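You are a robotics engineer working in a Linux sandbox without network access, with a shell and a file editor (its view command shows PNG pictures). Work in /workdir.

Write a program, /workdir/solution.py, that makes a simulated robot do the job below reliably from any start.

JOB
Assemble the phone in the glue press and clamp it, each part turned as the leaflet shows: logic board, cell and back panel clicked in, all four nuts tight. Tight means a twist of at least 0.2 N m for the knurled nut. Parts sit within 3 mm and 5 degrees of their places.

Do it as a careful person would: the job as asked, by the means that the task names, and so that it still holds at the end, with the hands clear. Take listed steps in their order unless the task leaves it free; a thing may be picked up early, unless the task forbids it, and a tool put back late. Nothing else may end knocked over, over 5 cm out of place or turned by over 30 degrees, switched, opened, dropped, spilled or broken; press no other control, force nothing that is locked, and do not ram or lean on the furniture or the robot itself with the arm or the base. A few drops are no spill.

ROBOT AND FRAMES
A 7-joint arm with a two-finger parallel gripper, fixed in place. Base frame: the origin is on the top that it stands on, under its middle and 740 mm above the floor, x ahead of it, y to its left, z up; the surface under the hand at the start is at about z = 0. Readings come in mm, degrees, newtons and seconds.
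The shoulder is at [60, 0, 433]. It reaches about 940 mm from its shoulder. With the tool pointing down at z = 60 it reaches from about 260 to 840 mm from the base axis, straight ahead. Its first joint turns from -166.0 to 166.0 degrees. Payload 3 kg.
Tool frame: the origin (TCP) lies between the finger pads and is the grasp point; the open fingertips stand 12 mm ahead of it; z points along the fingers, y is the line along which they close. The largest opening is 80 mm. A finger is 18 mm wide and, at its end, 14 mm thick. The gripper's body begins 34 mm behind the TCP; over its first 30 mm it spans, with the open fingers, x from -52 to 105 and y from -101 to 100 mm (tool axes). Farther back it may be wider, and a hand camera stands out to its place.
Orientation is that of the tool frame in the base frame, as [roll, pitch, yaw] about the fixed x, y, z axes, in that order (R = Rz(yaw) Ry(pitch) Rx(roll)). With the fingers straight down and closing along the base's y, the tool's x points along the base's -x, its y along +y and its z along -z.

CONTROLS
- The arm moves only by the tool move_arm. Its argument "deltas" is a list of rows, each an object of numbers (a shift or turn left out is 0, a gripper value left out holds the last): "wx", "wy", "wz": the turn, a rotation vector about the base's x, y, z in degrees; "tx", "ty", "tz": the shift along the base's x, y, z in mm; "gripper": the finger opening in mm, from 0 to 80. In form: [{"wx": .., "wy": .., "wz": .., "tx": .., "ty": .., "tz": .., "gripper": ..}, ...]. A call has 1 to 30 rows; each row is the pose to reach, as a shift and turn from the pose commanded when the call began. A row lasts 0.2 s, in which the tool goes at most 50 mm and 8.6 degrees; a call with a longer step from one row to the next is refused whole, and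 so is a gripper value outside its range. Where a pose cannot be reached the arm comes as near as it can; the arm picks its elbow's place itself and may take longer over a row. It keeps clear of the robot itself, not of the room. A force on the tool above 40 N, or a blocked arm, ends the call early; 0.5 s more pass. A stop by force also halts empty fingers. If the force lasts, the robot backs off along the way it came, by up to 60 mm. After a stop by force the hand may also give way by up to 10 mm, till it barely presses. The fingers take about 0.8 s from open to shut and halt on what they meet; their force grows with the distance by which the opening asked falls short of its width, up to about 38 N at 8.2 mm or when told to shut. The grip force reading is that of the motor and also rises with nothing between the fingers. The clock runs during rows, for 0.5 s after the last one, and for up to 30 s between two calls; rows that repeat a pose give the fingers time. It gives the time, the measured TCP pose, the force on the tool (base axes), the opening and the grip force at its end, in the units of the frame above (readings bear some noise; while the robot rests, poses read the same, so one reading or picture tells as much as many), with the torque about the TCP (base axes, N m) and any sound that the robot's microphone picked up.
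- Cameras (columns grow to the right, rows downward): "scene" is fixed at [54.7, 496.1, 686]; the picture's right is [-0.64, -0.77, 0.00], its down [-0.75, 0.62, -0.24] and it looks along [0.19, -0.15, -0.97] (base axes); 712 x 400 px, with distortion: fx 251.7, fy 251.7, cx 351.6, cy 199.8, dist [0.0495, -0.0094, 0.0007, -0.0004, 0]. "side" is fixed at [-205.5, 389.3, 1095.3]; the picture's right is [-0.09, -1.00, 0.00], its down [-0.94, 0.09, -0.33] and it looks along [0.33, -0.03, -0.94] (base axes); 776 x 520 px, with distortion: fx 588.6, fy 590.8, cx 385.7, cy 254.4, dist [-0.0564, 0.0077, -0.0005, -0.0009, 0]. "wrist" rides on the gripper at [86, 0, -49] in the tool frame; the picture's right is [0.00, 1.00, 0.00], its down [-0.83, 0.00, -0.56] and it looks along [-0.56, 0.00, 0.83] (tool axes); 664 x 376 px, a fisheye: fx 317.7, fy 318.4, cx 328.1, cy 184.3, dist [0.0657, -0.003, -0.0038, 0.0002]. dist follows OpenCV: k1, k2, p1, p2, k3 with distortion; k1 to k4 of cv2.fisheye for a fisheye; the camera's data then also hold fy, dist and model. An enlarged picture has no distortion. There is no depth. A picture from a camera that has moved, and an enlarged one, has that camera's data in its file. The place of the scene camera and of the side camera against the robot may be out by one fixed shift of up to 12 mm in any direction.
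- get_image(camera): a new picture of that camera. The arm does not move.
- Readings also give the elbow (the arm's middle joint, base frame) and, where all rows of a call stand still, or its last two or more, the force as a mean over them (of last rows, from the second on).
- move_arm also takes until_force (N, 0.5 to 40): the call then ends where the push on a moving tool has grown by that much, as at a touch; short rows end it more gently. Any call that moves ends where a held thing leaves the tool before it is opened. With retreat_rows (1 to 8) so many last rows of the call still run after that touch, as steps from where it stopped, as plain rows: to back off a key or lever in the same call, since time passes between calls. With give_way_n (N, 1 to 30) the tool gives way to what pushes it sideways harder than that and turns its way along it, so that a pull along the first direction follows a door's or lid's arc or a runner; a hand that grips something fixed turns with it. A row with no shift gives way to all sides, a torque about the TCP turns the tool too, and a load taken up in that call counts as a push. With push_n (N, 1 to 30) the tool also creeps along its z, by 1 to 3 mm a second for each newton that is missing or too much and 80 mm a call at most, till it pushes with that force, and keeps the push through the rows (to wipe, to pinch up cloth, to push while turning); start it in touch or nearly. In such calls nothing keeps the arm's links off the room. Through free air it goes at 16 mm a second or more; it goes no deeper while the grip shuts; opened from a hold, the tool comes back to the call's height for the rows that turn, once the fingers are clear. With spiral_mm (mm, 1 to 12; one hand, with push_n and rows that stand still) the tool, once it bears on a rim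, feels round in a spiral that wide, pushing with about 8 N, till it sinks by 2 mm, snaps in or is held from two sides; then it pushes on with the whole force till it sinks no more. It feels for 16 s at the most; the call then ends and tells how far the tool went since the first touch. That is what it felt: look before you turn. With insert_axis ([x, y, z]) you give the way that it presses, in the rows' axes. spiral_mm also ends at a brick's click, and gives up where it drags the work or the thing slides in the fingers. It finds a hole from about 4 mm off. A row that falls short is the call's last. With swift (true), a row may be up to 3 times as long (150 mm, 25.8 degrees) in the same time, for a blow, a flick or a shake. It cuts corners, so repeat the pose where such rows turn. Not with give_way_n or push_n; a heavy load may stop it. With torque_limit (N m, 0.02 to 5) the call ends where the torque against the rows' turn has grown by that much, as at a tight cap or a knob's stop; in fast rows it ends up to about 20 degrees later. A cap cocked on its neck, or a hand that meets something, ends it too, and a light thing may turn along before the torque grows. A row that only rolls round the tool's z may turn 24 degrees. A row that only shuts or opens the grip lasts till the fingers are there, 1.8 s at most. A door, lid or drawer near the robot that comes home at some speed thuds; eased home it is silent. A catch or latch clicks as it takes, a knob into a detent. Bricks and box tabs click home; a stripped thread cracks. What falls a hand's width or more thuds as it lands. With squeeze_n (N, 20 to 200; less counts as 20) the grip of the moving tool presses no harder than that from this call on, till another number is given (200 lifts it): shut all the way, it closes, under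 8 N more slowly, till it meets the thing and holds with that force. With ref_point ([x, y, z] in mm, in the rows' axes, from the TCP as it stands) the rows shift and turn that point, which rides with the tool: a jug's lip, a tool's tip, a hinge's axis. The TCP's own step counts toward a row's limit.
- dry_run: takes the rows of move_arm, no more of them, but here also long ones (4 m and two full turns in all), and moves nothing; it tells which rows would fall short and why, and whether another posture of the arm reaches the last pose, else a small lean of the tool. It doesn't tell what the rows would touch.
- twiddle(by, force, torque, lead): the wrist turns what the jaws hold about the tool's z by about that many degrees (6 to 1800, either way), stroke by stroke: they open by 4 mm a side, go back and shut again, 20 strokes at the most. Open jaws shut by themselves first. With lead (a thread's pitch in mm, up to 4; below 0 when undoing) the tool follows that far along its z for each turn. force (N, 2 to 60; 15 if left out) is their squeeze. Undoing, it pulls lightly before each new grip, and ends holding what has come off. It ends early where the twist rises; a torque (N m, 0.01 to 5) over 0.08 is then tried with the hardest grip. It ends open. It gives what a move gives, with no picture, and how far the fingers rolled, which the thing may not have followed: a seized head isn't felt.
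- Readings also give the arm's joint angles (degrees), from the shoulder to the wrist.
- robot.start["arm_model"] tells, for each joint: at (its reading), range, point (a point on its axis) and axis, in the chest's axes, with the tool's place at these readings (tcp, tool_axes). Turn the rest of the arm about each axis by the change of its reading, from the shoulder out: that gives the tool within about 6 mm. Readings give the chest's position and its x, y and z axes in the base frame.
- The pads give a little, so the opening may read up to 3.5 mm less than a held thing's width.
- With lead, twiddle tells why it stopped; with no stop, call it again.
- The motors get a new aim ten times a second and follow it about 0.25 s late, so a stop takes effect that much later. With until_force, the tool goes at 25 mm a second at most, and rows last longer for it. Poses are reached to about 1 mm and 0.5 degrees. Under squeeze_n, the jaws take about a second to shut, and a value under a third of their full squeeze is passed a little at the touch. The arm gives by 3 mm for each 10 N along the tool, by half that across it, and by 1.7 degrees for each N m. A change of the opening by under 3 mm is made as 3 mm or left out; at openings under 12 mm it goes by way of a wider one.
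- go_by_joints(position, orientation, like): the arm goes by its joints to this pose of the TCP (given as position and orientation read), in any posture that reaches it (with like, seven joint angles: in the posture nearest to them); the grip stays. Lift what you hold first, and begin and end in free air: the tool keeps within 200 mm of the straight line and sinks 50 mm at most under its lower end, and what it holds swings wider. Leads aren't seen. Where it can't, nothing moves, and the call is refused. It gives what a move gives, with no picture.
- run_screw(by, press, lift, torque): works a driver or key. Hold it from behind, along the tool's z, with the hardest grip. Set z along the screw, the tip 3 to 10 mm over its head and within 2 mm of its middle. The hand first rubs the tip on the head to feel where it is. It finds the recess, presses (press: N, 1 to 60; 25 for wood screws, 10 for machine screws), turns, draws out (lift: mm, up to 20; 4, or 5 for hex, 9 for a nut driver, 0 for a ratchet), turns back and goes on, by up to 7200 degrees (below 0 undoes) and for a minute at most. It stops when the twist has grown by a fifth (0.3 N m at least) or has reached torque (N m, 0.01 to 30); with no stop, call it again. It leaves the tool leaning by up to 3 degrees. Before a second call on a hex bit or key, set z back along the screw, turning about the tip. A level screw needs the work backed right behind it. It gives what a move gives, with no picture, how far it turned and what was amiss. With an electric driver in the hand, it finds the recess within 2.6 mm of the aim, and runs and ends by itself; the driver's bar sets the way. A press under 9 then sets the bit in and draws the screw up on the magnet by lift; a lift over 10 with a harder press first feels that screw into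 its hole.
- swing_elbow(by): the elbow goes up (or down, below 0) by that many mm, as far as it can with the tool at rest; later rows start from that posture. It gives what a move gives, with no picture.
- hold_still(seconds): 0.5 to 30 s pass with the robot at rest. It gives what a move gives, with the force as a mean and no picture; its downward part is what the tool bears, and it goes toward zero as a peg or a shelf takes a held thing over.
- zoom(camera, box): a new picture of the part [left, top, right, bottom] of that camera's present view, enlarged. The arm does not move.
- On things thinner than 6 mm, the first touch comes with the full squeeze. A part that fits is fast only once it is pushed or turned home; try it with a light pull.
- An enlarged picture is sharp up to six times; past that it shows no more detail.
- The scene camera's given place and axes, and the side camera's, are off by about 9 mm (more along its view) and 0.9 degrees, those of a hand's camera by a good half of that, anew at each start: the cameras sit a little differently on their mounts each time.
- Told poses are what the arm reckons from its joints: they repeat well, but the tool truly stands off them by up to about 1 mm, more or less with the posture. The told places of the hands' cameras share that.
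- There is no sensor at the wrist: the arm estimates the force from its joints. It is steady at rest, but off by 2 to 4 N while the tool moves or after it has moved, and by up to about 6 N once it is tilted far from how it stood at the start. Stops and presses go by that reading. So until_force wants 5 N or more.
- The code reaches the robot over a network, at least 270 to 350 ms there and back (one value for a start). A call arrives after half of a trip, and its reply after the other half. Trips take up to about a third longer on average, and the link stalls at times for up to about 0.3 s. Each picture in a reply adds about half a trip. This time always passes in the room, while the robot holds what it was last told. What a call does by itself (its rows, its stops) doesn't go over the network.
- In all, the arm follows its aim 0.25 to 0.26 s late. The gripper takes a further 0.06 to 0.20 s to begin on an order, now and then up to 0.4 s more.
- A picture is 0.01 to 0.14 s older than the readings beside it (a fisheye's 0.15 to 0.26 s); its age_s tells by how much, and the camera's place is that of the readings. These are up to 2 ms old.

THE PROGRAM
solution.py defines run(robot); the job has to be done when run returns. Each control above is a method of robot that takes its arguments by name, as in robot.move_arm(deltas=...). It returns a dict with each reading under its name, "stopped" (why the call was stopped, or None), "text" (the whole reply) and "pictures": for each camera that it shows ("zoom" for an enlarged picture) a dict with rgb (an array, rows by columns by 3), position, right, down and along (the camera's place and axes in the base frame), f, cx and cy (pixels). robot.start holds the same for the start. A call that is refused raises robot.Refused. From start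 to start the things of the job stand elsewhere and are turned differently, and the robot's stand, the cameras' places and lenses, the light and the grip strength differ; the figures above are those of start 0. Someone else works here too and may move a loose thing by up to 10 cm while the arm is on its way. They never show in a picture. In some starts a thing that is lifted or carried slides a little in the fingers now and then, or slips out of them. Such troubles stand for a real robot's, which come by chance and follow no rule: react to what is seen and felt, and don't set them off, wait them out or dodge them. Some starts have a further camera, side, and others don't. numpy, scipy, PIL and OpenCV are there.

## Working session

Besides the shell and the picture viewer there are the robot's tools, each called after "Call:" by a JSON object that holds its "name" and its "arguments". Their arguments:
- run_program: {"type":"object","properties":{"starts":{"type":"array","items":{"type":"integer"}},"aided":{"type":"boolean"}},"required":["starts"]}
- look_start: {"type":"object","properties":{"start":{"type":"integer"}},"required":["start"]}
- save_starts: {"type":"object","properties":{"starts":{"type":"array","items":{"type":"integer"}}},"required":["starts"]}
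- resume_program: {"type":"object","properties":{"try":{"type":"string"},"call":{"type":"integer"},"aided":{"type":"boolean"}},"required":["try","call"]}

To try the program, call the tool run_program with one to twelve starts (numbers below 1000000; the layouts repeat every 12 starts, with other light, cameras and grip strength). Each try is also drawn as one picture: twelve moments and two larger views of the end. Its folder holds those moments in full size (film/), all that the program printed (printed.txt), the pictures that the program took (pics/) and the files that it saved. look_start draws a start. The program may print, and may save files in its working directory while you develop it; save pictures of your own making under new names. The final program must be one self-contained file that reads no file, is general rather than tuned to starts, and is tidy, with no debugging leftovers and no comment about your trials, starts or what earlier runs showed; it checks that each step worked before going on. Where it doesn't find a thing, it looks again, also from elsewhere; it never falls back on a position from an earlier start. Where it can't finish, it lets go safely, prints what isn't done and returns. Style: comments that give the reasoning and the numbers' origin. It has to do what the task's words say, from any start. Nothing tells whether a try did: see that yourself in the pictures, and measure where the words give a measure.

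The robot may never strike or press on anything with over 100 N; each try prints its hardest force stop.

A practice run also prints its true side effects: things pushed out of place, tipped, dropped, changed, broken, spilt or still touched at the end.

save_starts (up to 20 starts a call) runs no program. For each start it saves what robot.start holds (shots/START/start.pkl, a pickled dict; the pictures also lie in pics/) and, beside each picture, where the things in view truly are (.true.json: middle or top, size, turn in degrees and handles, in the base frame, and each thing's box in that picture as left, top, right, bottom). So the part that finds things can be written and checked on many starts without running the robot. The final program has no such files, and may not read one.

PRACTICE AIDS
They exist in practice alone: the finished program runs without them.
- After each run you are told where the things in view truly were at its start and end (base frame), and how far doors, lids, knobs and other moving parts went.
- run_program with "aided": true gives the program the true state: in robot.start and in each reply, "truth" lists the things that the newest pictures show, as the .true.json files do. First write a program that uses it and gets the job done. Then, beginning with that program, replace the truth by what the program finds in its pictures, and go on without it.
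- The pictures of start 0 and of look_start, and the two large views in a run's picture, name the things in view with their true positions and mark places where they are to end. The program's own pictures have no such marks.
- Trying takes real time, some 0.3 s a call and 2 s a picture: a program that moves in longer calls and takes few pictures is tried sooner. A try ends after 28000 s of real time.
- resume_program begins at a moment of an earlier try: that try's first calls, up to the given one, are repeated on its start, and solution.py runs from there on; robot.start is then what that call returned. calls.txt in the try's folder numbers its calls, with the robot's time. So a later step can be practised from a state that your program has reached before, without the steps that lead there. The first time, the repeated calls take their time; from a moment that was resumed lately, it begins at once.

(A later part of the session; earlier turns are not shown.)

```bash
cd /workdir && cat src/f_find.py src/g_room.py
```

```text
# ----------------------------------------------------------------------------
# Searching a picture for a kind of thing.
# ----------------------------------------------------------------------------


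def chroma(rgb):
    """Colours as complex numbers: the angle is the hue, the size the saturation."""
    r, g, b = np.moveaxis(np.asarray(rgb, np.float32), -1, 0)
    return (r - (g + b) / 2 + 0.866j * (g - b)) / (r + g + b + 40)


def likeness(seen, colour):
    """How well chromas fit a paint, 0 to 1. Glare pales a colour, and a cast shifts it by up to 0.05."""
    want = complex(chroma(colour))
    if abs(want) < 0.01:
        return np.exp(-np.abs(seen / 0.12) ** 2)
    turned = seen * abs(want) / want
    pale = np.maximum(0.55 * abs(want) - turned.real, 0) / (0.03 + 0.12 * abs(want))
    loud = np.maximum(turned.real - 2 * abs(want), 0) / 0.05
    return np.exp(-pale ** 2 - loud ** 2 - (turned.imag / (0.05 + 0.3 * np.abs(turned.real))) ** 2)


def patch_points(outline):
    low, high = outline.min(0), outline.max(0)
    return np.stack(np.meshgrid(*np.linspace(low, high, 6).T), -1).reshape(-1, 2)


def paint_match(kind, place, view, screen=None):
    """How well the picture shows the thing's colours where it is thought to be; None if it can't tell."""
    marks = []
    for outline, colour in kind.paint:
        points = apply(place, at_height(patch_points(outline), kind.top - 0.5))
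        points = points[view.shows(points, screen)]
        if len(points) > 8:
            marks.append(likeness(chroma(sample(view.rgb, view.project(points))), colour).mean())
    return float(np.exp(np.log(np.array(marks) + 0.05).mean()) / 1.05) if marks else None


def edge_field(tones):
    """Per pixel, the edge's doubled direction as a complex number whose size nears 1 for a clear edge."""
    gx, gy = (cv2.Sobel(tones, cv2.CV_32F, *order) / 8 for order in ((1, 0), (0, 1)))
    strength = (gx * gx + gy * gy).sum(2) + 0.02 ** 2
    field = np.dstack([(gx * gx - gy * gy).sum(2) / strength, 2 * (gx * gy).sum(2) / strength])
    return cv2.GaussianBlur(field, (0, 0), 0.7).view(np.complex64)[..., 0]


def from_above(view, middle, extent, height, cell):
    """The picture redrawn on a level square: the pixels' places, their tones, and which of them it shows."""
    ticks = np.arange(-extent / 2, extent / 2, cell)
    grid = np.dstack(np.meshgrid(middle[0] + ticks, middle[1] + ticks, [height]))
    uv = view.project(grid)
    blur = round(max(0.6, 0.5 * cell * view.scale(np.r_[middle[:2], height])), 1)
    return grid, cv2.GaussianBlur(sample(view.tones(blur), uv), (0, 0), 0.5), view.inside(uv)


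def peaks(score, apart, most, least):
    score = score.copy()
    for _ in range(most):
        row, column = np.unravel_index(score.argmax(), score.shape)
        if score[row, column] < least:
            return
        yield float(score[row, column]), (row, column)
        cv2.circle(score, (int(column), int(row)), int(apart), 0, -1)


def search(kind, view, middle, extent, level, most=4):
    """Scores and poses of likely upright things at about that level, in a square round the middle.

    The picture is redrawn in the plane of the thing's top, and where it has the thing's main
    colour it is matched with the thing's edges at every turn.
    """
    cell = np.clip(kind.radius / 20, 0.7, 4)        # mm to a pixel: each thing is drawn at about one size
    half = int(kind.radius / cell) + 2
    grid, tones, shown = from_above(view, middle, extent, level + kind.top, cell)
    outline, colour = kind.paint[0]
    coloured = cv2.GaussianBlur(np.float32(likeness(chroma(np.exp(tones) - 40), colour) * shown), (0, 0), 0.8)
    coloured = cv2.dilate(coloured, np.ones((2 * int(norm(outline.mean(0)) / cell) + 3,) * 2, np.uint8))
    rows, columns = np.nonzero(coloured > 0.3)
    if not len(rows):
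        return []
    crop = np.s_[max(rows.min() - half, 0):rows.max() + half, max(columns.min() - half, 0):columns.max() + half]
    grid, coloured, field = grid[crop], coloured[crop], edge_field(tones[crop]) * shown[crop]
    padded = [fft.next_fast_len(n + half) for n in field.shape]
    spectrum = fft.fft2(field, padded)
    points, along = kind.shape.seen(UP * 1e5, cell / 2)
    flat = np.abs(points[:, 2] - kind.top) < (5.5 if kind is CHASSIS else 3)
    edges, normals = points[flat, :2] @ (1, 1j) / cell, -(along[flat, :2] @ (1, 1j)) ** 2
    best, best_yaw = np.zeros(field.shape), np.zeros(field.shape)
    for yaw in np.arange(0, kind.period or 1, min(10, 130 / half)):      # the rim moves by 2.3 pixels a step
        turn = np.exp(1j * np.radians(yaw))
        kernel = np.zeros(padded, np.complex64)
        np.add.at(kernel, (np.rint((edges * turn).imag).astype(int), np.rint((edges * turn).real).astype(int)),
                  normals * turn ** 2 / len(edges))
        score = fft.ifft2(spectrum * fft.fft2(kernel).conj()).real[:len(best), :best.shape[1]]
        best_yaw[score > best] = yaw
        best = np.maximum(best, score)
    return [(score, pose(*grid[at][:2], level, best_yaw[at]))
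            for score, at in peaks(best * coloured, 0.6 * min(kind.size[:2]) / cell, most, 0.15)]


def find_leaflet(view, press):
    """The leaflet's pose, by its four edges, and how clear the faintest of them is. It faces the press's +y side."""
    field = edge_field(view.tones(2.5)).view(np.float32).reshape(*view.rgb.shape[:2], 2)
    share = np.linspace(-0.45, 0.45, 16)[:, None]
    middles = np.array([(0, 0, 0), (0, 0, 306), (-210, 0, 153), (210, 0, 153)], float)[:, None]
    along = np.array([(420, 0, 0), (420, 0, 0), (0, 0, 306), (0, 0, 306)], float)[:, None]
    shifts = np.dstack(np.meshgrid(np.arange(-160, 160, 4), np.arange(120, 300, 4), [0])).reshape(-1, 1, 1, 3)
    best = (0, None)
    for yaw in np.arange(-25, 25.1, 1.5):
        leaning = pose(yaw=yaw) @ SHEET
        points = apply(press, apply(leaning, middles + share * along) + shifts)
        uv, n = view.normals(points, unit(along) @ (press @ leaning)[:3, :3].T)
        seen = sample(field, uv)
        edges = ((seen[..., 0] * (n[..., 0] ** 2 - n[..., 1] ** 2) + 2 * seen[..., 1] * n[..., 0] * n[..., 1])
                 * view.inside(uv)).mean(2)
        score = edges.mean(1) + edges.min(1)
        k = score.argmax()
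        best = max(best, (score[k] / 2, press @ pose(*shifts[k, 0, 0], yaw)), key=lambda b: b[0])
    return best


def find_press(view, middle, extent):
    """The press's pose, either way round, and the share of its edges that the picture bears out."""
    found = [fit(PRESS.shape, place, [view], (5, 5, 8, 0.5, 0.5, 1.5), enough=0.9, tries=12)
             for score, place in search(PRESS, view, middle, extent, 0, 2) if score > 0.25]
    return surest(found + [(None, 0.0)])


def surest(found):
    return max(found, key=lambda f: f[1])


def judge(kind, guess, views, screen, spread, tries):
    """The pose that the edges give, and how sure that is by edges and colours, 0 to 1."""
    place, support = fit(kind.shape, guess, views, spread, screen, 0.8, tries)
    paints = [m for m in (paint_match(kind, place, view, screen) for view in views) if m is not None]
    return place, support * max(paints, default=0.5) ** 0.5       # glare can wash out any one view


def upright(kind, place):
    middle = UP * kind.top / 2
    return pose(*(apply(place, middle) - middle), yaw_of(place))


def examine(kind, guess, views, screen, enough=0.7):
    """The pose of a thing near the guess and how sure that is. Short of enough, it may be tipped."""
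    views = [view for view in views if view.shows(apply(guess, [(0, 0, kind.top)]), screen, 10)[0]]
    if not views:
        return guess, 0.0
    middle, loose = UP * kind.top / 2, (3, 3, 4, 10, 10, 5)
    best = judge(kind, upright(kind, guess), views, screen, (3, 3, 5, 1, 1, 4), 4)
    if kind.period == 360:
        best = surest([best, judge(kind, upright(kind, best[0]) @ pose(yaw=180), views, screen, (3, 3, 5, 1, 1, 4), 4)])
    if 0.12 < best[1] < enough:
        starts = [guess] + [upright(kind, best[0]) @ twist(middle, pose(yaw=yaw)[:3, 0] * tip) @ twist(-middle)
                            for tip in ((15,) if kind.period else (22, 48)) for yaw in range(0, 360, 45)]
        tipped = surest(judge(kind, start, views, screen, loose, 1) for start in starts)
        tipped = surest([tipped, judge(kind, tipped[0], views, screen, loose, 5)])
        if tipped[1] > best[1] + 0.08:
            return tipped
    return best


def sightings(kind, views, screen, wanted, doubt, levels):
    """The likeliest places of so many things of the kind. doubt(place) lowers the score of a place."""
    hits = [(place, score * doubt(place)) for view in views for level in levels
            for score, place in search(kind, view, *view.field(), level, kind.count + 3)
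            if view.shows(apply(place, [(0, 0, kind.top)]), screen, 10)[0]]
    found = []
    for guess, score in sorted(hits, key=lambda hit: -hit[1]):
        if score < 0.2 or len(found) == wanted + 4 or sum(sure > 0.6 for _, sure in found) == wanted:
            break
        if all(norm(guess[:2, 3] - place[:2, 3]) > 0.6 * min(kind.size[:2]) for place, _ in found):
            place, sure = examine(kind, guess, views, screen, 0.55 if len(found) < wanted else 0)
            found.append((place, sure * score ** 0.5))
    return [place for place, sure in sorted(found, key=lambda f: -f[1])[:wanted] if sure > 0.25]


def is_bare(view, spot, radius):
    """Whether the picture shows no edge within the radius."""
    grid, tones, shown = from_above(view, spot, 2 * radius, 0, 2)
    return shown.all() and np.abs(edge_field(tones)).max() < 0.3
# ----------------------------------------------------------------------------
# Where the arm can go: its joints' limits, and what stands in the room.
# ----------------------------------------------------------------------------


class Chain:
    """The arm's kinematics, for many postures at once."""

    def __init__(self, start):
        model, chest, tool = start["arm_model"], np.eye(4), np.eye(4)
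        chest[:3, :3], chest[:3, 3] = np.transpose(start["chest axes"]), start["chest position"]
        tool[:3, :3], tool[:3, 3] = Rotation.from_matrix(np.transpose(model["tool_axes"])).as_matrix(), model["tcp"]
        self.tool, self.points = chest @ tool, apply(chest, model["point"])
        self.axes = unit(np.array(model["axis"]) @ chest[:3, :3].T)
        self.at = np.array(model["at"], float)
        self.low, self.high = np.array(model["range"], float).T
        self.shoulder = self.points[0]
        self.spins = np.zeros((7, 4, 4))        # each joint's turn is the exponential of its spin
        for spin, point, axis in zip(self.spins, self.points, self.axes):
            spin[:3, :3], spin[:3, 3] = np.cross(np.eye(3), axis), np.cross(point, axis)

    def forward(self, joints):
        """The tool's poses, and a point and the direction of each joint's axis."""
        m = np.tile(np.eye(4), (len(joints), 1, 1))
        points, axes = [], []
        for point, axis, k, angle in zip(self.points, self.axes, self.spins, np.radians(joints - self.at).T):
            points.append(m[:, :3, :3] @ point + m[:, :3, 3])
            axes.append(m[:, :3, :3] @ axis)
            m = m @ (np.eye(4) + np.sin(angle)[:, None, None] * k + (1 - np.cos(angle))[:, None, None] * (k @ k))
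        return m @ self.tool, np.stack(points, 1), np.stack(axes, 1)

    def guess(self, goals):
        """Postures with the elbow up, from which the goals are near."""
        out = goals[:, :2, 3] - 200 * goals[:, :2, 2] - self.shoulder[:2]
        bearing = np.degrees(np.arctan2(out[:, 1], out[:, 0]))
        yaw = np.degrees(np.arctan2(-goals[:, 0, 1], goals[:, 1, 1]))       # of the camera's side, reversed
        middle = (self.low[6] + self.high[6]) / 2
        joints = np.tile([0.0, 35, 0, 120, 0, 25, 0], (len(goals), 1))
        joints[:, 0], joints[:, 6] = bearing, wrap(bearing - yaw - middle) + middle
        return joints

    def solve(self, goals, seeds=None):
        """Postures for the goals by damped least squares, and which of them get there."""
        goals = np.array(goals)
        joints = self.guess(goals) if seeds is None else np.array(np.broadcast_to(seeds, (len(goals), 7)), float)
        low, high = self.low + 2, self.high - 2
        ease = np.array([1, 1, 0.02, 1, 1, 1, 1])       # joint 3 swings the elbow aside
        busy = np.arange(len(goals))
        for _ in range(40):
            tool, points, axes = self.forward(joints[busy])
            miss = np.c_[(goals[busy, :3, 3] - tool[:, :3, 3]) / 300,
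                         Rotation.from_matrix(goals[busy, :3, :3] @ tool[:, :3, :3].transpose(0, 2, 1)).as_rotvec()]
            rates = np.dstack([np.cross(axes, tool[:, None, :3, 3] - points) / 300, axes])
            off = np.abs(miss).max(1) > 1e-3
            busy, miss, rates = busy[off], miss[off], rates[off]
            if not len(busy):
                break
            now, free = joints[busy], np.tile(ease, (len(busy), 1))
            for _ in range(2):      # the second time without the joints that push against their ends
                eased = rates * free[..., None]
                step = eased @ np.linalg.solve(rates.transpose(0, 2, 1) @ eased + 4e-4 * np.eye(6), miss[..., None])
                step = np.degrees(step[..., 0])
                free = ease * ~((now <= low) & (step < 0) | (now >= high) & (step > 0))
            joints[busy] = np.clip(now + step / np.maximum(1, np.abs(step).max(1, keepdims=True) / 25), low, high)
        return joints, ~np.isin(np.arange(len(goals)), busy)

    def strain(self, joints):
        """A cost for postures near a joint's end, with the elbow swung aside or with the wrist turned over."""
        room = np.minimum(joints - self.low, self.high - joints)
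        ends = (np.maximum(0, 1 - room / [20, 10, 20, 12, 20, 12, 30]) ** 2).sum(-1)
        return 4 * ends + np.abs(joints[..., 2]) / 30 + 3 * (np.abs(joints[..., 4]) > 100)

    def balls(self, joints):
        """Middles and radii of balls that take in the forearm and the wrist."""
        tool, points, axes = (a[0] for a in self.forward(np.array([joints])))
        middles = np.vstack([points[4] - np.outer([0, 80, 160, 240], axes[4]), points[4] + np.outer([-60, 60], axes[5]),
                             apply(tool, [(0, 0, -240), (0, 0, -195), (0, 0, -150), (55, 0, -125)])])
        return middles, np.array([55, 60, 60, 60, 50, 50, 45, 50, 48, 35.0])


def finger_skin():
    """A finger with its pad at y = 0: 14 mm thick at the tip, 26 mm from 35 mm behind it."""
    points = skin((-9, 0, -34), (9, 20, TIP), 2.5)
    return points * np.c_[np.interp(points[:, 2], (-23, TIP), (10.5 / 9, 1)),
                          np.interp(points[:, 2], (-23, TIP), (26.4 / 20, 14.3 / 20)), np.ones(len(points))]


FINGER = finger_skin()
# The palm, the housing behind it, a lump on its back, and the camera on its bracket, as touches on the table show them.
BODY = [skin((-32, -101, -34), (32, 101, -34), 5), skin((-32, -101, -100), (32, 101, -34), 12),
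        skin((-52, -40, -100), (-32, 40, -45), 6),
        np.vstack([skin((32, -18, -80), (96, 18, -47), 6), skin((96, -18, -85), (107, 18, -56), 6)])]


def stand_shape():
    """The robot's own mount: a plate on a foot, the arm's column, and a post."""
    s = Shape().prism(rect(335, 347, -20.5, 46.5), 0, 100, "")
    s.prism(circle(145, 60, 0, 12), 100, 520, "").prism(rect(150, 190, -15), 100, 240, "")
    return s.prism(circle(100, -150, 175, 8), 100, 1200, "")


SHEET = twist((0, 0, 2.6), (-28.8, 0, 0))       # the leaflet, 420 x 306 mm, leans back so on its easel
LEAFLET = Shape().add(Shape().prism(rect(420, 2, 0, 1), 0, 306), SHEET)
WALL = Shape().prism(rect(4000, 1000, 0, 940), 0, 2000)         # the table ends some 460 mm behind the press


def easel_shape(spare):
    """The leaflet's board and the strut behind it."""
    strut = Shape().prism(np.array([(0, 0), (180, 0), (180, 270), (148, 270)]), -170, 170)
    board = Shape().prism(rect(420 + 2 * spare, 8 + 2 * spare, 0, 4), -spare, 306 + spare)
    return Shape().add(board, SHEET, False).add(strut, twist(turn=np.full(3, 120 / 3 ** 0.5)), False)


class Thing:
    def __init__(self, kind, place):
        self.kind, self.place = kind, place
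        self.seat = None        # its place in the press, once it is built in

    @property
    def middle(self):
        return apply(self.place, (0, 0, self.kind.top / 2))


class Room:
    def __init__(self, start):
        self.chain = Chain(start)
        self.stand = stand_shape()
        self.beyond = Shape()       # the leaflet and the wall behind it, once found
        self.press = None
        self.things = []

    def of(self, kind):
        return [thing for thing in self.things if thing.kind is kind]

    def set_leaflet(self, place, spare):
        self.beyond = Shape().add(easel_shape(spare), place, False).add(WALL, self.press, False)

    def set_press(self, place):
        self.press = place
        for thing in self.things:
            if thing.seat is not None:
                thing.place = place @ thing.seat

    def walls(self):
        return Shape().add(self.stand, edges=False).add(self.beyond, edges=False)

    def screen(self, *without):
        """All that stands on the table."""
        s = self.walls()
        if self.press is not None and PRESS not in without:
            s.add(PRESS.shape, self.press, False)
        for thing in self.things:
            if thing not in without:
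                s.add(thing.kind.solid, thing.place, False)
        return s

    def obstacles(self, without=None, floor=TRAY_TOP):
        """The same with the table. That counts as high as the trays, or as the leaflet till it is found."""
        return self.screen(without).prism(rect(4000, 4000), -100, floor - 0.5 if self.beyond.solids else 300, "")

    def slacks(self, obstacles, tool, gap, joints, load=None, most=15.0):
        """The room round each part of the hand, a load (points in the tool frame) and the forearm, up to `most`.

        The farther from the fingertips, the more is kept spare.
        """
        for side in (1, -1):
            finger = tool @ twist((0, jaw_middle(gap) + side * gap / 2, 0), (0, 0, 90 - 90 * side))
            yield obstacles.distance(apply(finger, FINGER), most).min()
        for part in BODY:
            yield obstacles.distance(apply(tool, part), most + 1.5).min() - 1.5
        if load is not None:
            yield obstacles.distance(apply(tool, load), most).min()
        middles, radii = self.chain.balls(joints)
        yield (obstacles.distance(middles, most + 65) - radii).min() - 5

    def is_free(self, obstacles, tool, gap, joints, spare, load=None):
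        return all(slack >= spare for slack in self.slacks(obstacles, tool, gap, joints, load, max(spare, 0) + 1))
```

```bash
cd /workdir && cat src/h_pilot.py src/i_plan.py
```

```text
# ----------------------------------------------------------------------------
# Getting about: routes through the joints' space, and places to look from.
# ----------------------------------------------------------------------------


class Trouble(Exception):
    """A step did not work."""


class Pilot:
    def __init__(self, arm, room):
        self.arm, self.room, self.chain = arm, room, room.chain
        self.dice = np.random.default_rng(0)
        self.held = None        # the thing in the fingers
        self.hold = None        # its pose in the tool frame

    @property
    def load(self):
        return apply(self.hold, self.held.kind.skin) if self.held else None

    def look(self, point, field):
        """A picture in which the held thing counts as hiding what is behind it."""
        view = self.arm.look(point, field)
        if self.held:
            view.hand.add(self.held.kind.solid, self.arm.tcp @ self.hold, False)
        return view

    def ranked(self, tools, costs, seeds=None):
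        """The numbers and postures of the poses that the arm reaches, the cheapest first."""
        joints, there = self.chain.solve(tools, seeds)
        costs = costs + self.chain.strain(joints) + np.abs(joints - self.arm.joints).max(1) / 150
        return [(k, joints[k]) for k in np.argsort(costs) if there[k]]

    def vias(self, start, end):
        """Postures about halfway, lifted and drawn in or out, the smallest detour first."""
        ends = self.chain.forward(np.array([start, end]))[0][:, :3, 3]
        middle = (start + end) / 2
        tool = self.chain.forward(middle[None])[0][0]
        out = np.r_[tool[:2, 3] - self.chain.shoulder[:2], 0]
        tools = np.array([shifted(tool, unit(out) * (r - norm(out)) + UP * (ends[:, 2].max() + lift - tool[2, 3]))
                          for r in (norm(out), 0.8 * norm(out), 330, 420) for lift in (10, 60, 130, 250)])
        joints, there = self.chain.solve(tools, middle)
        detour = np.linalg.norm(tools[:, None, :3, 3] - ends, axis=2).sum(1)
        return [joints[k] for k in np.argsort(detour) if there[k]]

    def routes(self, start, end, clear, depth):
        if clear(start, end):
            yield [end]
        for via in self.vias(start, end) if depth else ():
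            first = clear(via, via) and next(self.routes(start, via, clear, depth - 1), None)
            second = first and next(self.routes(via, end, clear, depth - 1), None)
            if second:
                yield first + second

    def travel(self, goal, joints):
        """Go to the pose, in that posture, round all that is known to be in the way."""
        arm, obstacles, load, refused = self.arm, self.room.obstacles(self.held), self.load, []

        def clear(a, b):
            share = np.linspace(0, 1, int(np.abs(b - a).max() / 3) + 2)[:, None]
            postures = a + (b - a) * share
            tools = self.chain.forward(postures)[0]
            path = tools[:, :3, 3]
            # go_by_joints refuses to stray by 200 mm or to sink by 50. Low down, a moved thing may stand anywhere.
            stray = np.linalg.norm(path - path[0] - (path[-1] - path[0]) * share, axis=1).max()
            lower_end = min(path[0, 2], path[-1, 2])
            return (stray < 170 and path[:, 2].min() > max(lower_end - 40, min(lower_end, 90) - 6)
                    and not any(np.allclose(np.r_[a, b], leg, atol=1) for leg in refused)
                    and all(self.room.is_free(obstacles, t, arm.gap, q, spare, load) for t, q in zip(tools, postures)))

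        for _ in range(5):
            start = arm.joints
            spare = min(min(self.room.slacks(obstacles, t, arm.gap, q, load, 9))
                        for t, q in ((arm.tcp, start), (goal, joints))) - 1.5
            route = next((r for depth in (0, 1, 2) for r in self.routes(start, joints, clear, depth)), [])
            for stop in route:
                leg = np.r_[arm.joints, stop]
                if not arm.go_by_joints(goal if stop is joints else self.chain.forward(stop[None])[0][0], stop):
                    if arm.reply["stopped"]:
                        raise Trouble("stopped on the way: " + arm.reply["stopped"])
                    refused.append(leg)
                    break
            else:
                return bool(route)
        return False

    def go_to_view(self, point, tools, costs, seeds=None, spare=12):
        """Travel to the cheapest of the poses that is free and has the point in sight."""
        walls, obstacles, load, tries = self.room.walls(), self.room.obstacles(self.held), self.load, 0
        for k, joints in self.ranked(tools, costs, seeds):
            hidden = walls.distance(point[None])[0] > 1 and walls.hides(point[None], (tools[k] @ MOUNT)[:3, 3])[0]
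            if not hidden and self.room.is_free(obstacles, tools[k], self.arm.gap, joints, spare, load):
                tries += 1
                if self.travel(tools[k], joints):
                    return True
                if tries == 3:
                    break
        return False

    def go_to_see(self, point, distance, slant=0, pitches=(0, 15, 30), cost=lambda tool: 0):
        """Bring the camera to that distance from the point, to look down on it at about that slant."""
        tools, costs = [], []
        for lean, bearing in [(0, 0)] + [(s, b) for s in (15, 30, 45) for b in range(0, 360, 45)]:
            sight = (pose(yaw=bearing) @ twist(turn=(0, lean, 0)))[:3, 2]
            for turned in (hand((0, 0, 0), yaw, pitch) for yaw in range(0, 360, 30) for pitch in pitches):
                camera = turned @ MOUNT
                right, down, along = -sight @ camera[:3, :3]
                # The fingers come into the picture 17 degrees below its middle.
                if abs(right) < 0.4 and -0.6 < down < 0.1:
                    tools.append(shifted(turned, point + distance * sight - camera[:3, 3]))
                    costs.append(abs(lean - slant) / 10 + 4 * (1 - along) + cost(tools[-1]))
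        return self.go_to_view(point, tools, np.array(costs))

    def go_to_peek(self, point, hover, joints):
        """Go near the hover pose, to see the point along another line of sight: two lines give its depth."""
        first = unit((hover @ MOUNT)[:3, 3] - point)
        tools, costs = [], []
        for shift in [(0, 0, 60)] + [apply(pose(yaw=yaw), (out, 0, up)) for yaw in range(0, 360, 30)
                                     for out in (50, 90) for up in (25, 60, 100)]:
            tool = shifted(hover, shift)
            camera = tool @ MOUNT
            sight = unit(camera[:3, 3] - point)
            right, down, along = -sight @ camera[:3, :3]
            if abs(right) < 0.6 and -0.6 < down < 0.15:
                tools.append(tool)
                costs.append(max(0, 0.5 - norm(sight - first)) * 15 + 4 * (1 - sight[2]) + norm(shift) / 100)
        # A little chance in the choice gets a second look out of a glare.
        return bool(tools) and self.go_to_view(point, tools, costs + self.dice.random(len(costs)) / 2, joints, 6)
# ----------------------------------------------------------------------------
# Choosing how to hold a thing, so that the hand has room both where it lies and where it goes.
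# ----------------------------------------------------------------------------

# Far things are reached only with the fingers leaning out, things beside the robot's mount with them
# leaning in. Leaning the other way, past 35 degrees, would put the camera on the table; past 57, the back.
PITCHES = (0, 8, -8, 16, -16, 24, -24, 30, -30, 35, -35, 41, 47, 52, 57)
OPEN_TO_TAKE, OPEN_TO_LEAVE = 7.0, 3.5      # beyond the thing's width; the jaws make no step under 3 mm
CARRY = STUD_TOP + 8                        # the height of a load's underside on its way
MOST_DROP = 15.0                            # from the guides' tops to the chassis's floor, and a little

# A pose to work at: its posture, the shift that takes the hand clear, and how far a load has to fall from it.
Way = namedtuple("Way", "cost tool joints back drop")
NO_WAY = Way(np.inf, None, None, None, 0)


def fingers_at(point, yaw, pitch):
    """The tool pose whose fingertips reach down to the point. Leaning fingers work with their lower corner."""
    side, corner = np.copysign(1, pitch), np.interp(abs(pitch), (0, 24, 48, 72), (-9, -3, 0.5, 3.5))
    return pose(*point, yaw) @ hand((side * corner, 0, 0), 0, pitch) @ twist((9 * side, 0, -TIP))


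def lean_cost(tools):
    lean = np.degrees(np.arccos(np.clip(-tools[..., 2, 2], -1, 1)))
    return lean / 25 + (lean / 35) ** 2


def grips_of(kind):
    """Tool poses in the thing's frame, the widths that they span, and costs for being off its middle or shallow."""
    found = []
    for yaw in (0, 90, 180, 270) if kind.period else (0,):
        length, width = kind.size[1::-1] if yaw % 180 else kind.size[:2]
        step = 3 if length < 40 else 6
        steps = int((length / 2 - 3) / step) if kind.period else 0
        for off in np.arange(-steps, steps + 1) * step if width + OPEN_TO_TAKE < 80 else ():
            for pitch in PITCHES:
                for share in (1, 0.6):
                    tool = pose(yaw=yaw) @ fingers_at((off, 0, kind.top - share * kind.bite), 0, pitch)
                    found.append((tool @ twist((0, -jaw_middle(width), 0)), width,
                                  4 * abs(off) / length + 4 * (1 - share)))
    return [np.array(column) for column in zip(*found)]


def turns_of(kind):
    """A round thing may be taken, and put down, at any turn."""
    return np.array([pose(yaw=yaw) for yaw in ((0,) if kind.period else range(0, 360, 10))])


class Planner:
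    def __init__(self, room):
        self.room, self.chain = room, room.chain

    def postures(self, tools, weight=1.0):
        """Postures for an array of tool poses, and their costs: endless where the arm does not reach."""
        joints, there = self.chain.solve(tools.reshape(-1, 4, 4))
        costs = np.where(there, self.chain.strain(joints), np.inf).reshape(tools.shape[:-2])
        return joints.reshape(costs.shape + (7,)), costs + weight * lean_cost(tools)

    @staticmethod
    def cheapest(judge, tools, joints, costs):
        """The best of the ways that `judge` makes of the poses; it can only add to their costs."""
        best = NO_WAY
        for k in np.argsort(costs):
            if costs[k] >= best.cost:
                break
            best = min(best, judge(costs[k], tools[k], joints[k]), key=lambda way: way.cost)
        return best

    def leaves(self, obstacles, tool, joints, gap, back):
        """Whether the hand can go straight back from the pose by that shift."""
        tools = [shifted(tool, back * share) for share in (0.3, 0.6, 1)]
        postures, there = self.chain.solve(tools, joints)
        return (there.all() and np.abs(postures - joints).max() < 40
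                and all(self.room.is_free(obstacles, t, gap, q, 0.5) for t, q in zip(tools, postures)))

    def taker(self, thing, width):
        """A judge of poses to take the thing from."""
        # A thing that reaches no higher than a tray lies on the table itself.
        low = apply(thing.place, thing.kind.skin)[:, 2].max() < TRAY_TOP + 1
        obstacles, gap = self.room.obstacles(floor=0 if low else TRAY_TOP), width + OPEN_TO_TAKE

        def judge(cost, tool, joints):
            for way in (UP, -tool[:3, 2]) if self.room.is_free(obstacles, tool, gap, joints, 1) else ():
                back = way * max(40, (CARRY - thing.place[2, 3]) / max(way[2], 0.6))
                if self.leaves(obstacles, tool, joints, gap, back):
                    slack = min(self.room.slacks(obstacles, tool, gap, joints, most=3))
                    return Way(cost + (3 - slack) / 2, tool, joints, back, 0)
            return NO_WAY
        return judge

    def putter(self, thing, place, width):
        """A judge of poses to put the thing down from. Where the fingers have no room, they let go higher up."""
        obstacles, gap = self.room.obstacles(thing, 0), width + OPEN_TO_LEAVE + 1.5

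        def judge(cost, tool, joints):
            def free(drop):
                return self.room.is_free(obstacles, shifted(tool, UP * drop), gap, joints, 0.7)

            low, drop = 0.0, 0.0 if free(0) else MOST_DROP
            if drop and not free(drop):
                return NO_WAY
            while drop - low > 0.3:
                low, drop = (low, (low + drop) / 2) if free((low + drop) / 2) else ((low + drop) / 2, drop)
            tool, back = shifted(tool, UP * drop), UP * max(25, CARRY - place[2, 3] - drop)
            return Way(cost + 0.4 * drop, tool, joints, back, drop) if self.leaves(
                obstacles, tool, joints, gap, back) else NO_WAY
        return judge

    def way_to_take(self, thing, place=None):
        """The best way to take the thing, with the cost of then putting it at the place, and the width held."""
        (grips, widths, costs), turns = grips_of(thing.kind), turns_of(thing.kind)
        takes = thing.place @ turns @ grips[:, None]
        takes = (takes, *self.postures(takes))
        least = costs + takes[2].min(1)
        if place is not None:
            puts = place @ turns @ grips[:, None]
            puts = (puts, *self.postures(puts, 2))
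            least += puts[2].min(1)
        takers = {width: self.taker(thing, width) for width in set(widths)}
        putters = {width: self.putter(thing, place, width) for width in set(widths)}
        best = NO_WAY, 0
        for k in np.argsort(least):
            if least[k] >= best[0].cost:
                break
            way = self.cheapest(takers[widths[k]], *(part[k] for part in takes))
            cost = costs[k] + way.cost
            if place is not None and cost < best[0].cost:
                cost += self.cheapest(putters[widths[k]], *(part[k] for part in puts)).cost
            if cost < best[0].cost:
                best = way._replace(cost=cost), widths[k]
        return best

    def way_to_put(self, thing, hold, width, places):
        """The best way to put the thing, as it is held, at one of the places."""
        tools = (np.array(places)[:, None] @ turns_of(thing.kind) @ inv(hold)).reshape(-1, 4, 4)
        return self.cheapest(self.putter(thing, places[0], width), tools, *self.postures(tools, 2))

    def way_to_touch(self, point, without, leeway, drag=(0, 0, 0)):
        """The best way to set the shut fingertips on a point in the press, or within the leeway of it."""
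        obstacles, yaw = self.room.obstacles(without, 0), yaw_of(self.room.press)
        tools = np.array([hand(point, yaw + turn, pitch) @ twist((9 * np.sign(pitch), 0, -TIP))
                          for turn in range(0, 360, 30) for pitch in PITCHES[:11]])
        joints, costs = self.postures(tools, 4)
        shifts = np.dstack(np.meshgrid(*(np.linspace(-x, x, 5) for x in leeway), [0])).reshape(-1, 3)
        shifts = np.unique(shifts, axis=0) @ self.room.press[:3, :3].T

        def judge(cost, tool, joints):
            free = all(self.room.is_free(obstacles, t, 0, joints, 1.5) for t in (tool, shifted(tool, drag)))
            back = UP * (CARRY - point[2])
            return Way(cost, tool, joints, back, 0) if free and self.leaves(obstacles, tool, joints, 0, back) else NO_WAY

        return self.cheapest(judge, [shifted(tool, shift) for tool in tools for shift in shifts],
                             np.repeat(joints, len(shifts), 0),
                             (costs[:, None] + np.linalg.norm(shifts, axis=1) / 4).ravel())

    def way_to_turn(self, nut):
        """The best stroke for turning a nut clockwise: the way to its start, and the poses along it."""
        obstacles, gap = self.room.obstacles(), NUT.size[0] + OPEN_TO_TAKE
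        # At this height the pads have the nut's rim all the way down the thread.
        point, best = nut.place[:3, 3] + UP, (NO_WAY, [])
        for pitch in PITCHES[:11]:
            tools = np.array([fingers_at(point, -7.5 * k, pitch) for k in range(48)])
            tools = tools @ twist((0, -jaw_middle(NUT.size[0]), 0))
            joints, costs = self.postures(tools, 2)
            if costs.min() + 2 > best[0].cost:
                continue
            costs += [0 if np.isfinite(cost) and self.room.is_free(obstacles, tool, gap, q, 2) else np.inf
                      for tool, q, cost in zip(tools, joints, costs)]
            for first in range(48):
                for steps in (22, 16, 12, 8, 5):        # under half a turn: a row's turn counts from the call's start
                    run = (first + np.arange(steps + 1)) % 48
                    cost = costs[run].mean() + 44 / steps
                    if (cost < best[0].cost and np.abs(np.diff(joints[run], axis=0)).max() < 15
                            and self.leaves(obstacles, tools[first], joints[first], gap, 30 * UP)):
                        best = Way(cost, tools[first], joints[first], 30 * UP, 0), tools[run]
        return best
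```

```bash
cd /workdir && cat src/j_scout.py
```

```text
# ----------------------------------------------------------------------------
# Finding out where everything is.
# ----------------------------------------------------------------------------


class Scout:
    def __init__(self, pilot):
        self.pilot, self.arm, self.room = pilot, pilot.arm, pilot.room
        self.mirages = []       # things that a close look did not bear out
        self.last_seen = None   # where a missing thing was
        self.overview = []      # the newest pictures of the whole table

    def press_from_above(self, spots):
        """A picture of the press and its pose in it, looked for round each spot in turn."""
        for spot in spots:
            if not self.pilot.go_to_see(spot, 440):
                continue
            for _, guess in search(PRESS, self.pilot.look(spot, 560), spot, 560, 0, 2):
                view = self.pilot.look(guess[:3, 3], 320)
                place, support = find_press(view, guess[:3, 3], 320)
                if support > 0.45:
                    # The arrow is the only light patch on the dark base.
                    ends = [apply(place, at_height(patch_points(rect(5, 8, x)), BASE_TOP)) for x in (-77, 77)]
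                    light = [sample(view.rgb, view.project(end)).mean() for end in ends]
                    return view, place @ pose(yaw=180 * (light[1] > light[0]))
        raise Trouble("the press was not found")

    def leaflet_from_above(self):
        """A picture of the leaflet and its pose. It is the one tall thing on the table."""
        press = self.room.press
        for x in (0, 100, -100):
            middle = apply(press, (x, 270, 135))
            if self.pilot.go_to_see(middle, 440, 15, cost=lambda tool: (inv(press) @ tool @ MOUNT)[1, 3] / 100):
                view = self.pilot.look(middle, 700)
                score, place = find_leaflet(view, press)
                if score > 0.4:
                    return view, place
        raise Trouble("the leaflet was not found")

    def calibrate_camera(self):
        """Look at the press from four sides: where it seems to move, the camera is off on its mount."""
        views, places, tried = [], [], []

        def sameness(tool):
            return max((tool[:2, 0] @ other[:2, 0] for other in tried), default=0) * 6

        for distance, slant in ((260, 15), (200, 15), (220, 30), (200, 15)) * 2:
            middle = apply(self.room.press, (0, 0, 20))
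            if len(views) < 4 and self.pilot.go_to_see(middle, distance, slant, (0,), sameness):
                tried.append(self.arm.tcp)
                view = self.pilot.look(middle, 230)
                place, support = find_press(view, middle, 260)
                if support > 0.78:
                    views.append(view)
                    places.append(place @ pose(yaw=180 * (place[:2, 0] @ self.room.press[:2, 0] < 0)))
                    self.arm.fix, press, _ = calibrate(views, places)
                    self.room.set_press(pose(*press[:3, 3], yaw_of(press)))
        if len(views) < 2:
            raise Trouble("the wrist camera does not show the press clearly")

    def survey(self, pictures):
        """Find the press, the leaflet and all the parts. The start's pictures only tell where to look first."""
        hints = sorted((hit for picture in pictures for hit in search(PRESS, View(picture), (300, 0), 1800, 0, 2)),
                       key=lambda hit: -hit[0])
        view, press = self.press_from_above([place[:3, 3] for _, place in hints[:3]] + [
            apply(pose(yaw=yaw), (450, 0, 0)) for yaw in (0, 40, -40, 80, -80, 120, -120)])
        self.arm.fix, press, _ = calibrate([view], [press])
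        self.room.set_press(pose(*press[:2, 3], 0, yaw_of(press)))
        view, leaflet = self.leaflet_from_above()
        self.room.set_leaflet(leaflet, 20)
        self.calibrate_camera()
        self.scan(0)
        view.camera = view.told @ self.arm.fix
        leaflet, support = fit(LEAFLET, leaflet, [view] + self.overview, (6, 6, 0.5, 0.2, 0.2, 1.5), self.room.stand)
        self.room.set_leaflet(leaflet, 4 if support > 0.6 else 10)
        self.take_stock(self.overview, KINDS)

    def scan(self, attempt):
        """Pictures of the table, which is 1300 x 830 mm with the press near its middle; each attempt from elsewhere."""
        columns = (-400, -200, 0, 200, 400) if attempt % 2 == 0 else (-500, -300, -100, 100, 300, 500)
        rows = (190, -80) if attempt % 2 == 0 else (260, 30, -200)
        self.overview = []
        for k, x in enumerate(columns):
            for y in rows[::(-1) ** k]:
                spot = apply(self.room.press, (x, y, 10))
                if self.pilot.go_to_see(spot, 330, 15 * min(attempt, 2), (15, 30)):
                    self.overview.append(self.pilot.look(spot, 430))

    def take_stock(self, views, kinds, anyhow=False):
        """Note the things of these kinds that are missing and that the views show; anyhow: at any height."""
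        room = self.room
        for kind in kinds:
            others = Shape().add(PRESS.solid, room.press, False)
            for thing in room.things:
                others.add(thing.kind.solid, thing.place, False)

            def doubt(place):
                known, refuted = (sum(norm(place[:2, 3] - thing.place[:2, 3]) < 0.6 * min(kind.size[:2])
                                      for thing in things if thing.kind is kind) for things in (room.things, self.mirages))
                on_another = others.hides(place[None, :3, 3] * (1, 1, 0), place[:3, 3] + 100 * UP)[0]
                return 0 if known else 0.6 ** (refuted + on_another)

            wanted = kind.count - len(room.of(kind))
            levels = (RAIL_TOP, TRAY_TOP / 2)[::1 if kind.period else -1][:1 + anyhow]
            for place in sightings(kind, views, room.walls(), wanted, doubt, levels) if wanted else ():
                # Of the turns that look alike, take the one that is laid out as it is to be built in.
                alike = kind.period or 1
                off = yaw_of(place) - yaw_of(room.press)
                room.things.append(Thing(kind, place @ pose(yaw=wrap(off, alike) - off)))

    def miss(self, thing):
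        self.room.things.remove(thing)
        self.last_seen = thing.place[:3, 3]

    def seek(self, kind):
        """Find a missing thing: first round the place where it was, from two sides, then on the whole table."""
        count, near, self.last_seen = len(self.room.of(kind)), self.last_seen, None
        for distance, slant in ((300, 0), (330, 30)) if near is not None else ():
            spot = np.r_[near[:2], 10]
            if self.pilot.go_to_see(spot, distance, slant):
                self.take_stock([self.pilot.look(spot, 330)], [kind], True)
                if len(self.room.of(kind)) > count:
                    return
        for attempt in range(3):
            self.scan(attempt)
            self.take_stock(self.overview, [kind], True)
            if len(self.room.of(kind)) > count:
                return
        raise Trouble(f"no {kind.name} was found")

    def measure(self, thing, views):
        """Update a loose thing's pose from close pictures. False if they, or the newest, do not show it."""
        kind, screen = thing.kind, self.room.screen(thing)
        place, sure = examine(kind, thing.place, views, screen)
        if tilt_of(place) < 3:
            level = min((0, TRAY_TOP, RAIL_TOP), key=lambda z: abs(z - place[2, 3]))
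            flat = judge(kind, pose(*place[:2, 3], level, yaw_of(place)), views, screen, (2, 2, 0.4, 0.3, 0.3, 2), 4)
            place, sure = flat if flat[1] > sure - 0.08 else (place, sure)
        if sure < 0.45 or fit(kind.shape, place, views[-1:], (0.3,) * 6, screen, tries=1)[1] < 0.35:
            return False
        thing.place = place if kind.period else place @ pose(yaw=yaw_of(inv(place) @ thing.place))
        return True

    def measure_press(self, views, inside):
        """Update the press's pose from close pictures, with `inside` by the chassis in it. False if unclear."""
        room = self.room
        chassis = room.of(CHASSIS)[0] if inside else None
        shape, seat = (CHASSIS.shape, chassis.seat) if inside else (PRESS.shape, np.eye(4))
        place, support = fit(shape, room.press @ seat, views, (1, 1, 0.5, 0.1, 0.1, 0.4),
                             room.screen(chassis or PRESS), 0.7, 4)
        if support > 0.45:
            room.set_press(pose(*(place @ inv(seat))[:3, 3], yaw_of(place)))
        return support > 0.45

    def find_press_again(self):
        _, place = self.press_from_above([self.room.press[:3, 3]])
        self.room.set_press(pose(*place[:2, 3], self.room.press[2, 3], yaw_of(place)))

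    def measure_hold(self):
        """Update how the held thing sits in the fingers."""
        pilot, kind = self.pilot, self.pilot.held.kind
        grip = self.arm.tcp @ twist((0, 0, TIP - 2))
        place = self.arm.tcp @ pilot.hold
        shape = Shape().add(kind.shape, inv(grip) @ place)
        view = self.arm.look(apply(place, (0, 0, kind.top / 2)), 2.4 * kind.radius + 16)
        best = fit(shape, grip, [view], (0.5, 1, 0.25, 1, 1, 1.5), None, 0.7, 3)
        if best[1] < 0.7:
            # It has slid: the pads leave it free only to shift in their plane and to pivot.
            slid = fit(shape, grip, [view], (4, 0.5, 3, 1, 12, 1.5), None, 0.75, 24)
            best = slid if slid[1] > best[1] + 0.08 else best
        if best[1] > 0.35:
            hold = inv(self.arm.tcp) @ best[0] @ inv(grip) @ place
            pilot.hold = hold if kind.period else hold @ pose(yaw=yaw_of(inv(hold) @ pilot.hold))
        return best[1] > 0.35

    def tie_heights(self, rise):
        """The fingertips found the press that much higher than the pictures did: so is the camera, then."""
        self.arm.fix = twist(MOUNT[2, :3] * -rise) @ self.arm.fix
        self.room.set_press(shifted(self.room.press, UP * rise))

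    def bare_spots(self, thing):
        """Spots to put the thing down on: among the parts, so on the table, and shown bare by a new picture."""
        room, radius = self.room, thing.kind.radius + 22
        spots = apply(room.press, np.dstack(np.meshgrid(np.arange(-480, 481, 20), np.arange(-260, 201, 20), [0]))
                      .reshape(-1, 3))
        reach = np.linalg.norm(spots[:, :2] - room.chain.shoulder[:2], axis=1)
        space = np.minimum(room.screen(thing).distance(spots + 15 * UP, 200) - radius,
                           room.walls().distance(spots + 70 * UP, 200) - radius - 70)
        costs = np.abs(reach - 480) / 100 - np.minimum(space, 40) / 30
        for k in np.argsort(costs):
            if space[k] > 0 and 300 < reach[k] < 720 and any(is_bare(view, spots[k], radius) for view in self.overview):
                if self.pilot.go_to_see(spots[k], 300) and is_bare(self.pilot.look(spots[k], 3 * radius), spots[k], radius):
                    yield spots[k]
                space[np.linalg.norm(spots - spots[k], axis=1) < 50] = 0
```

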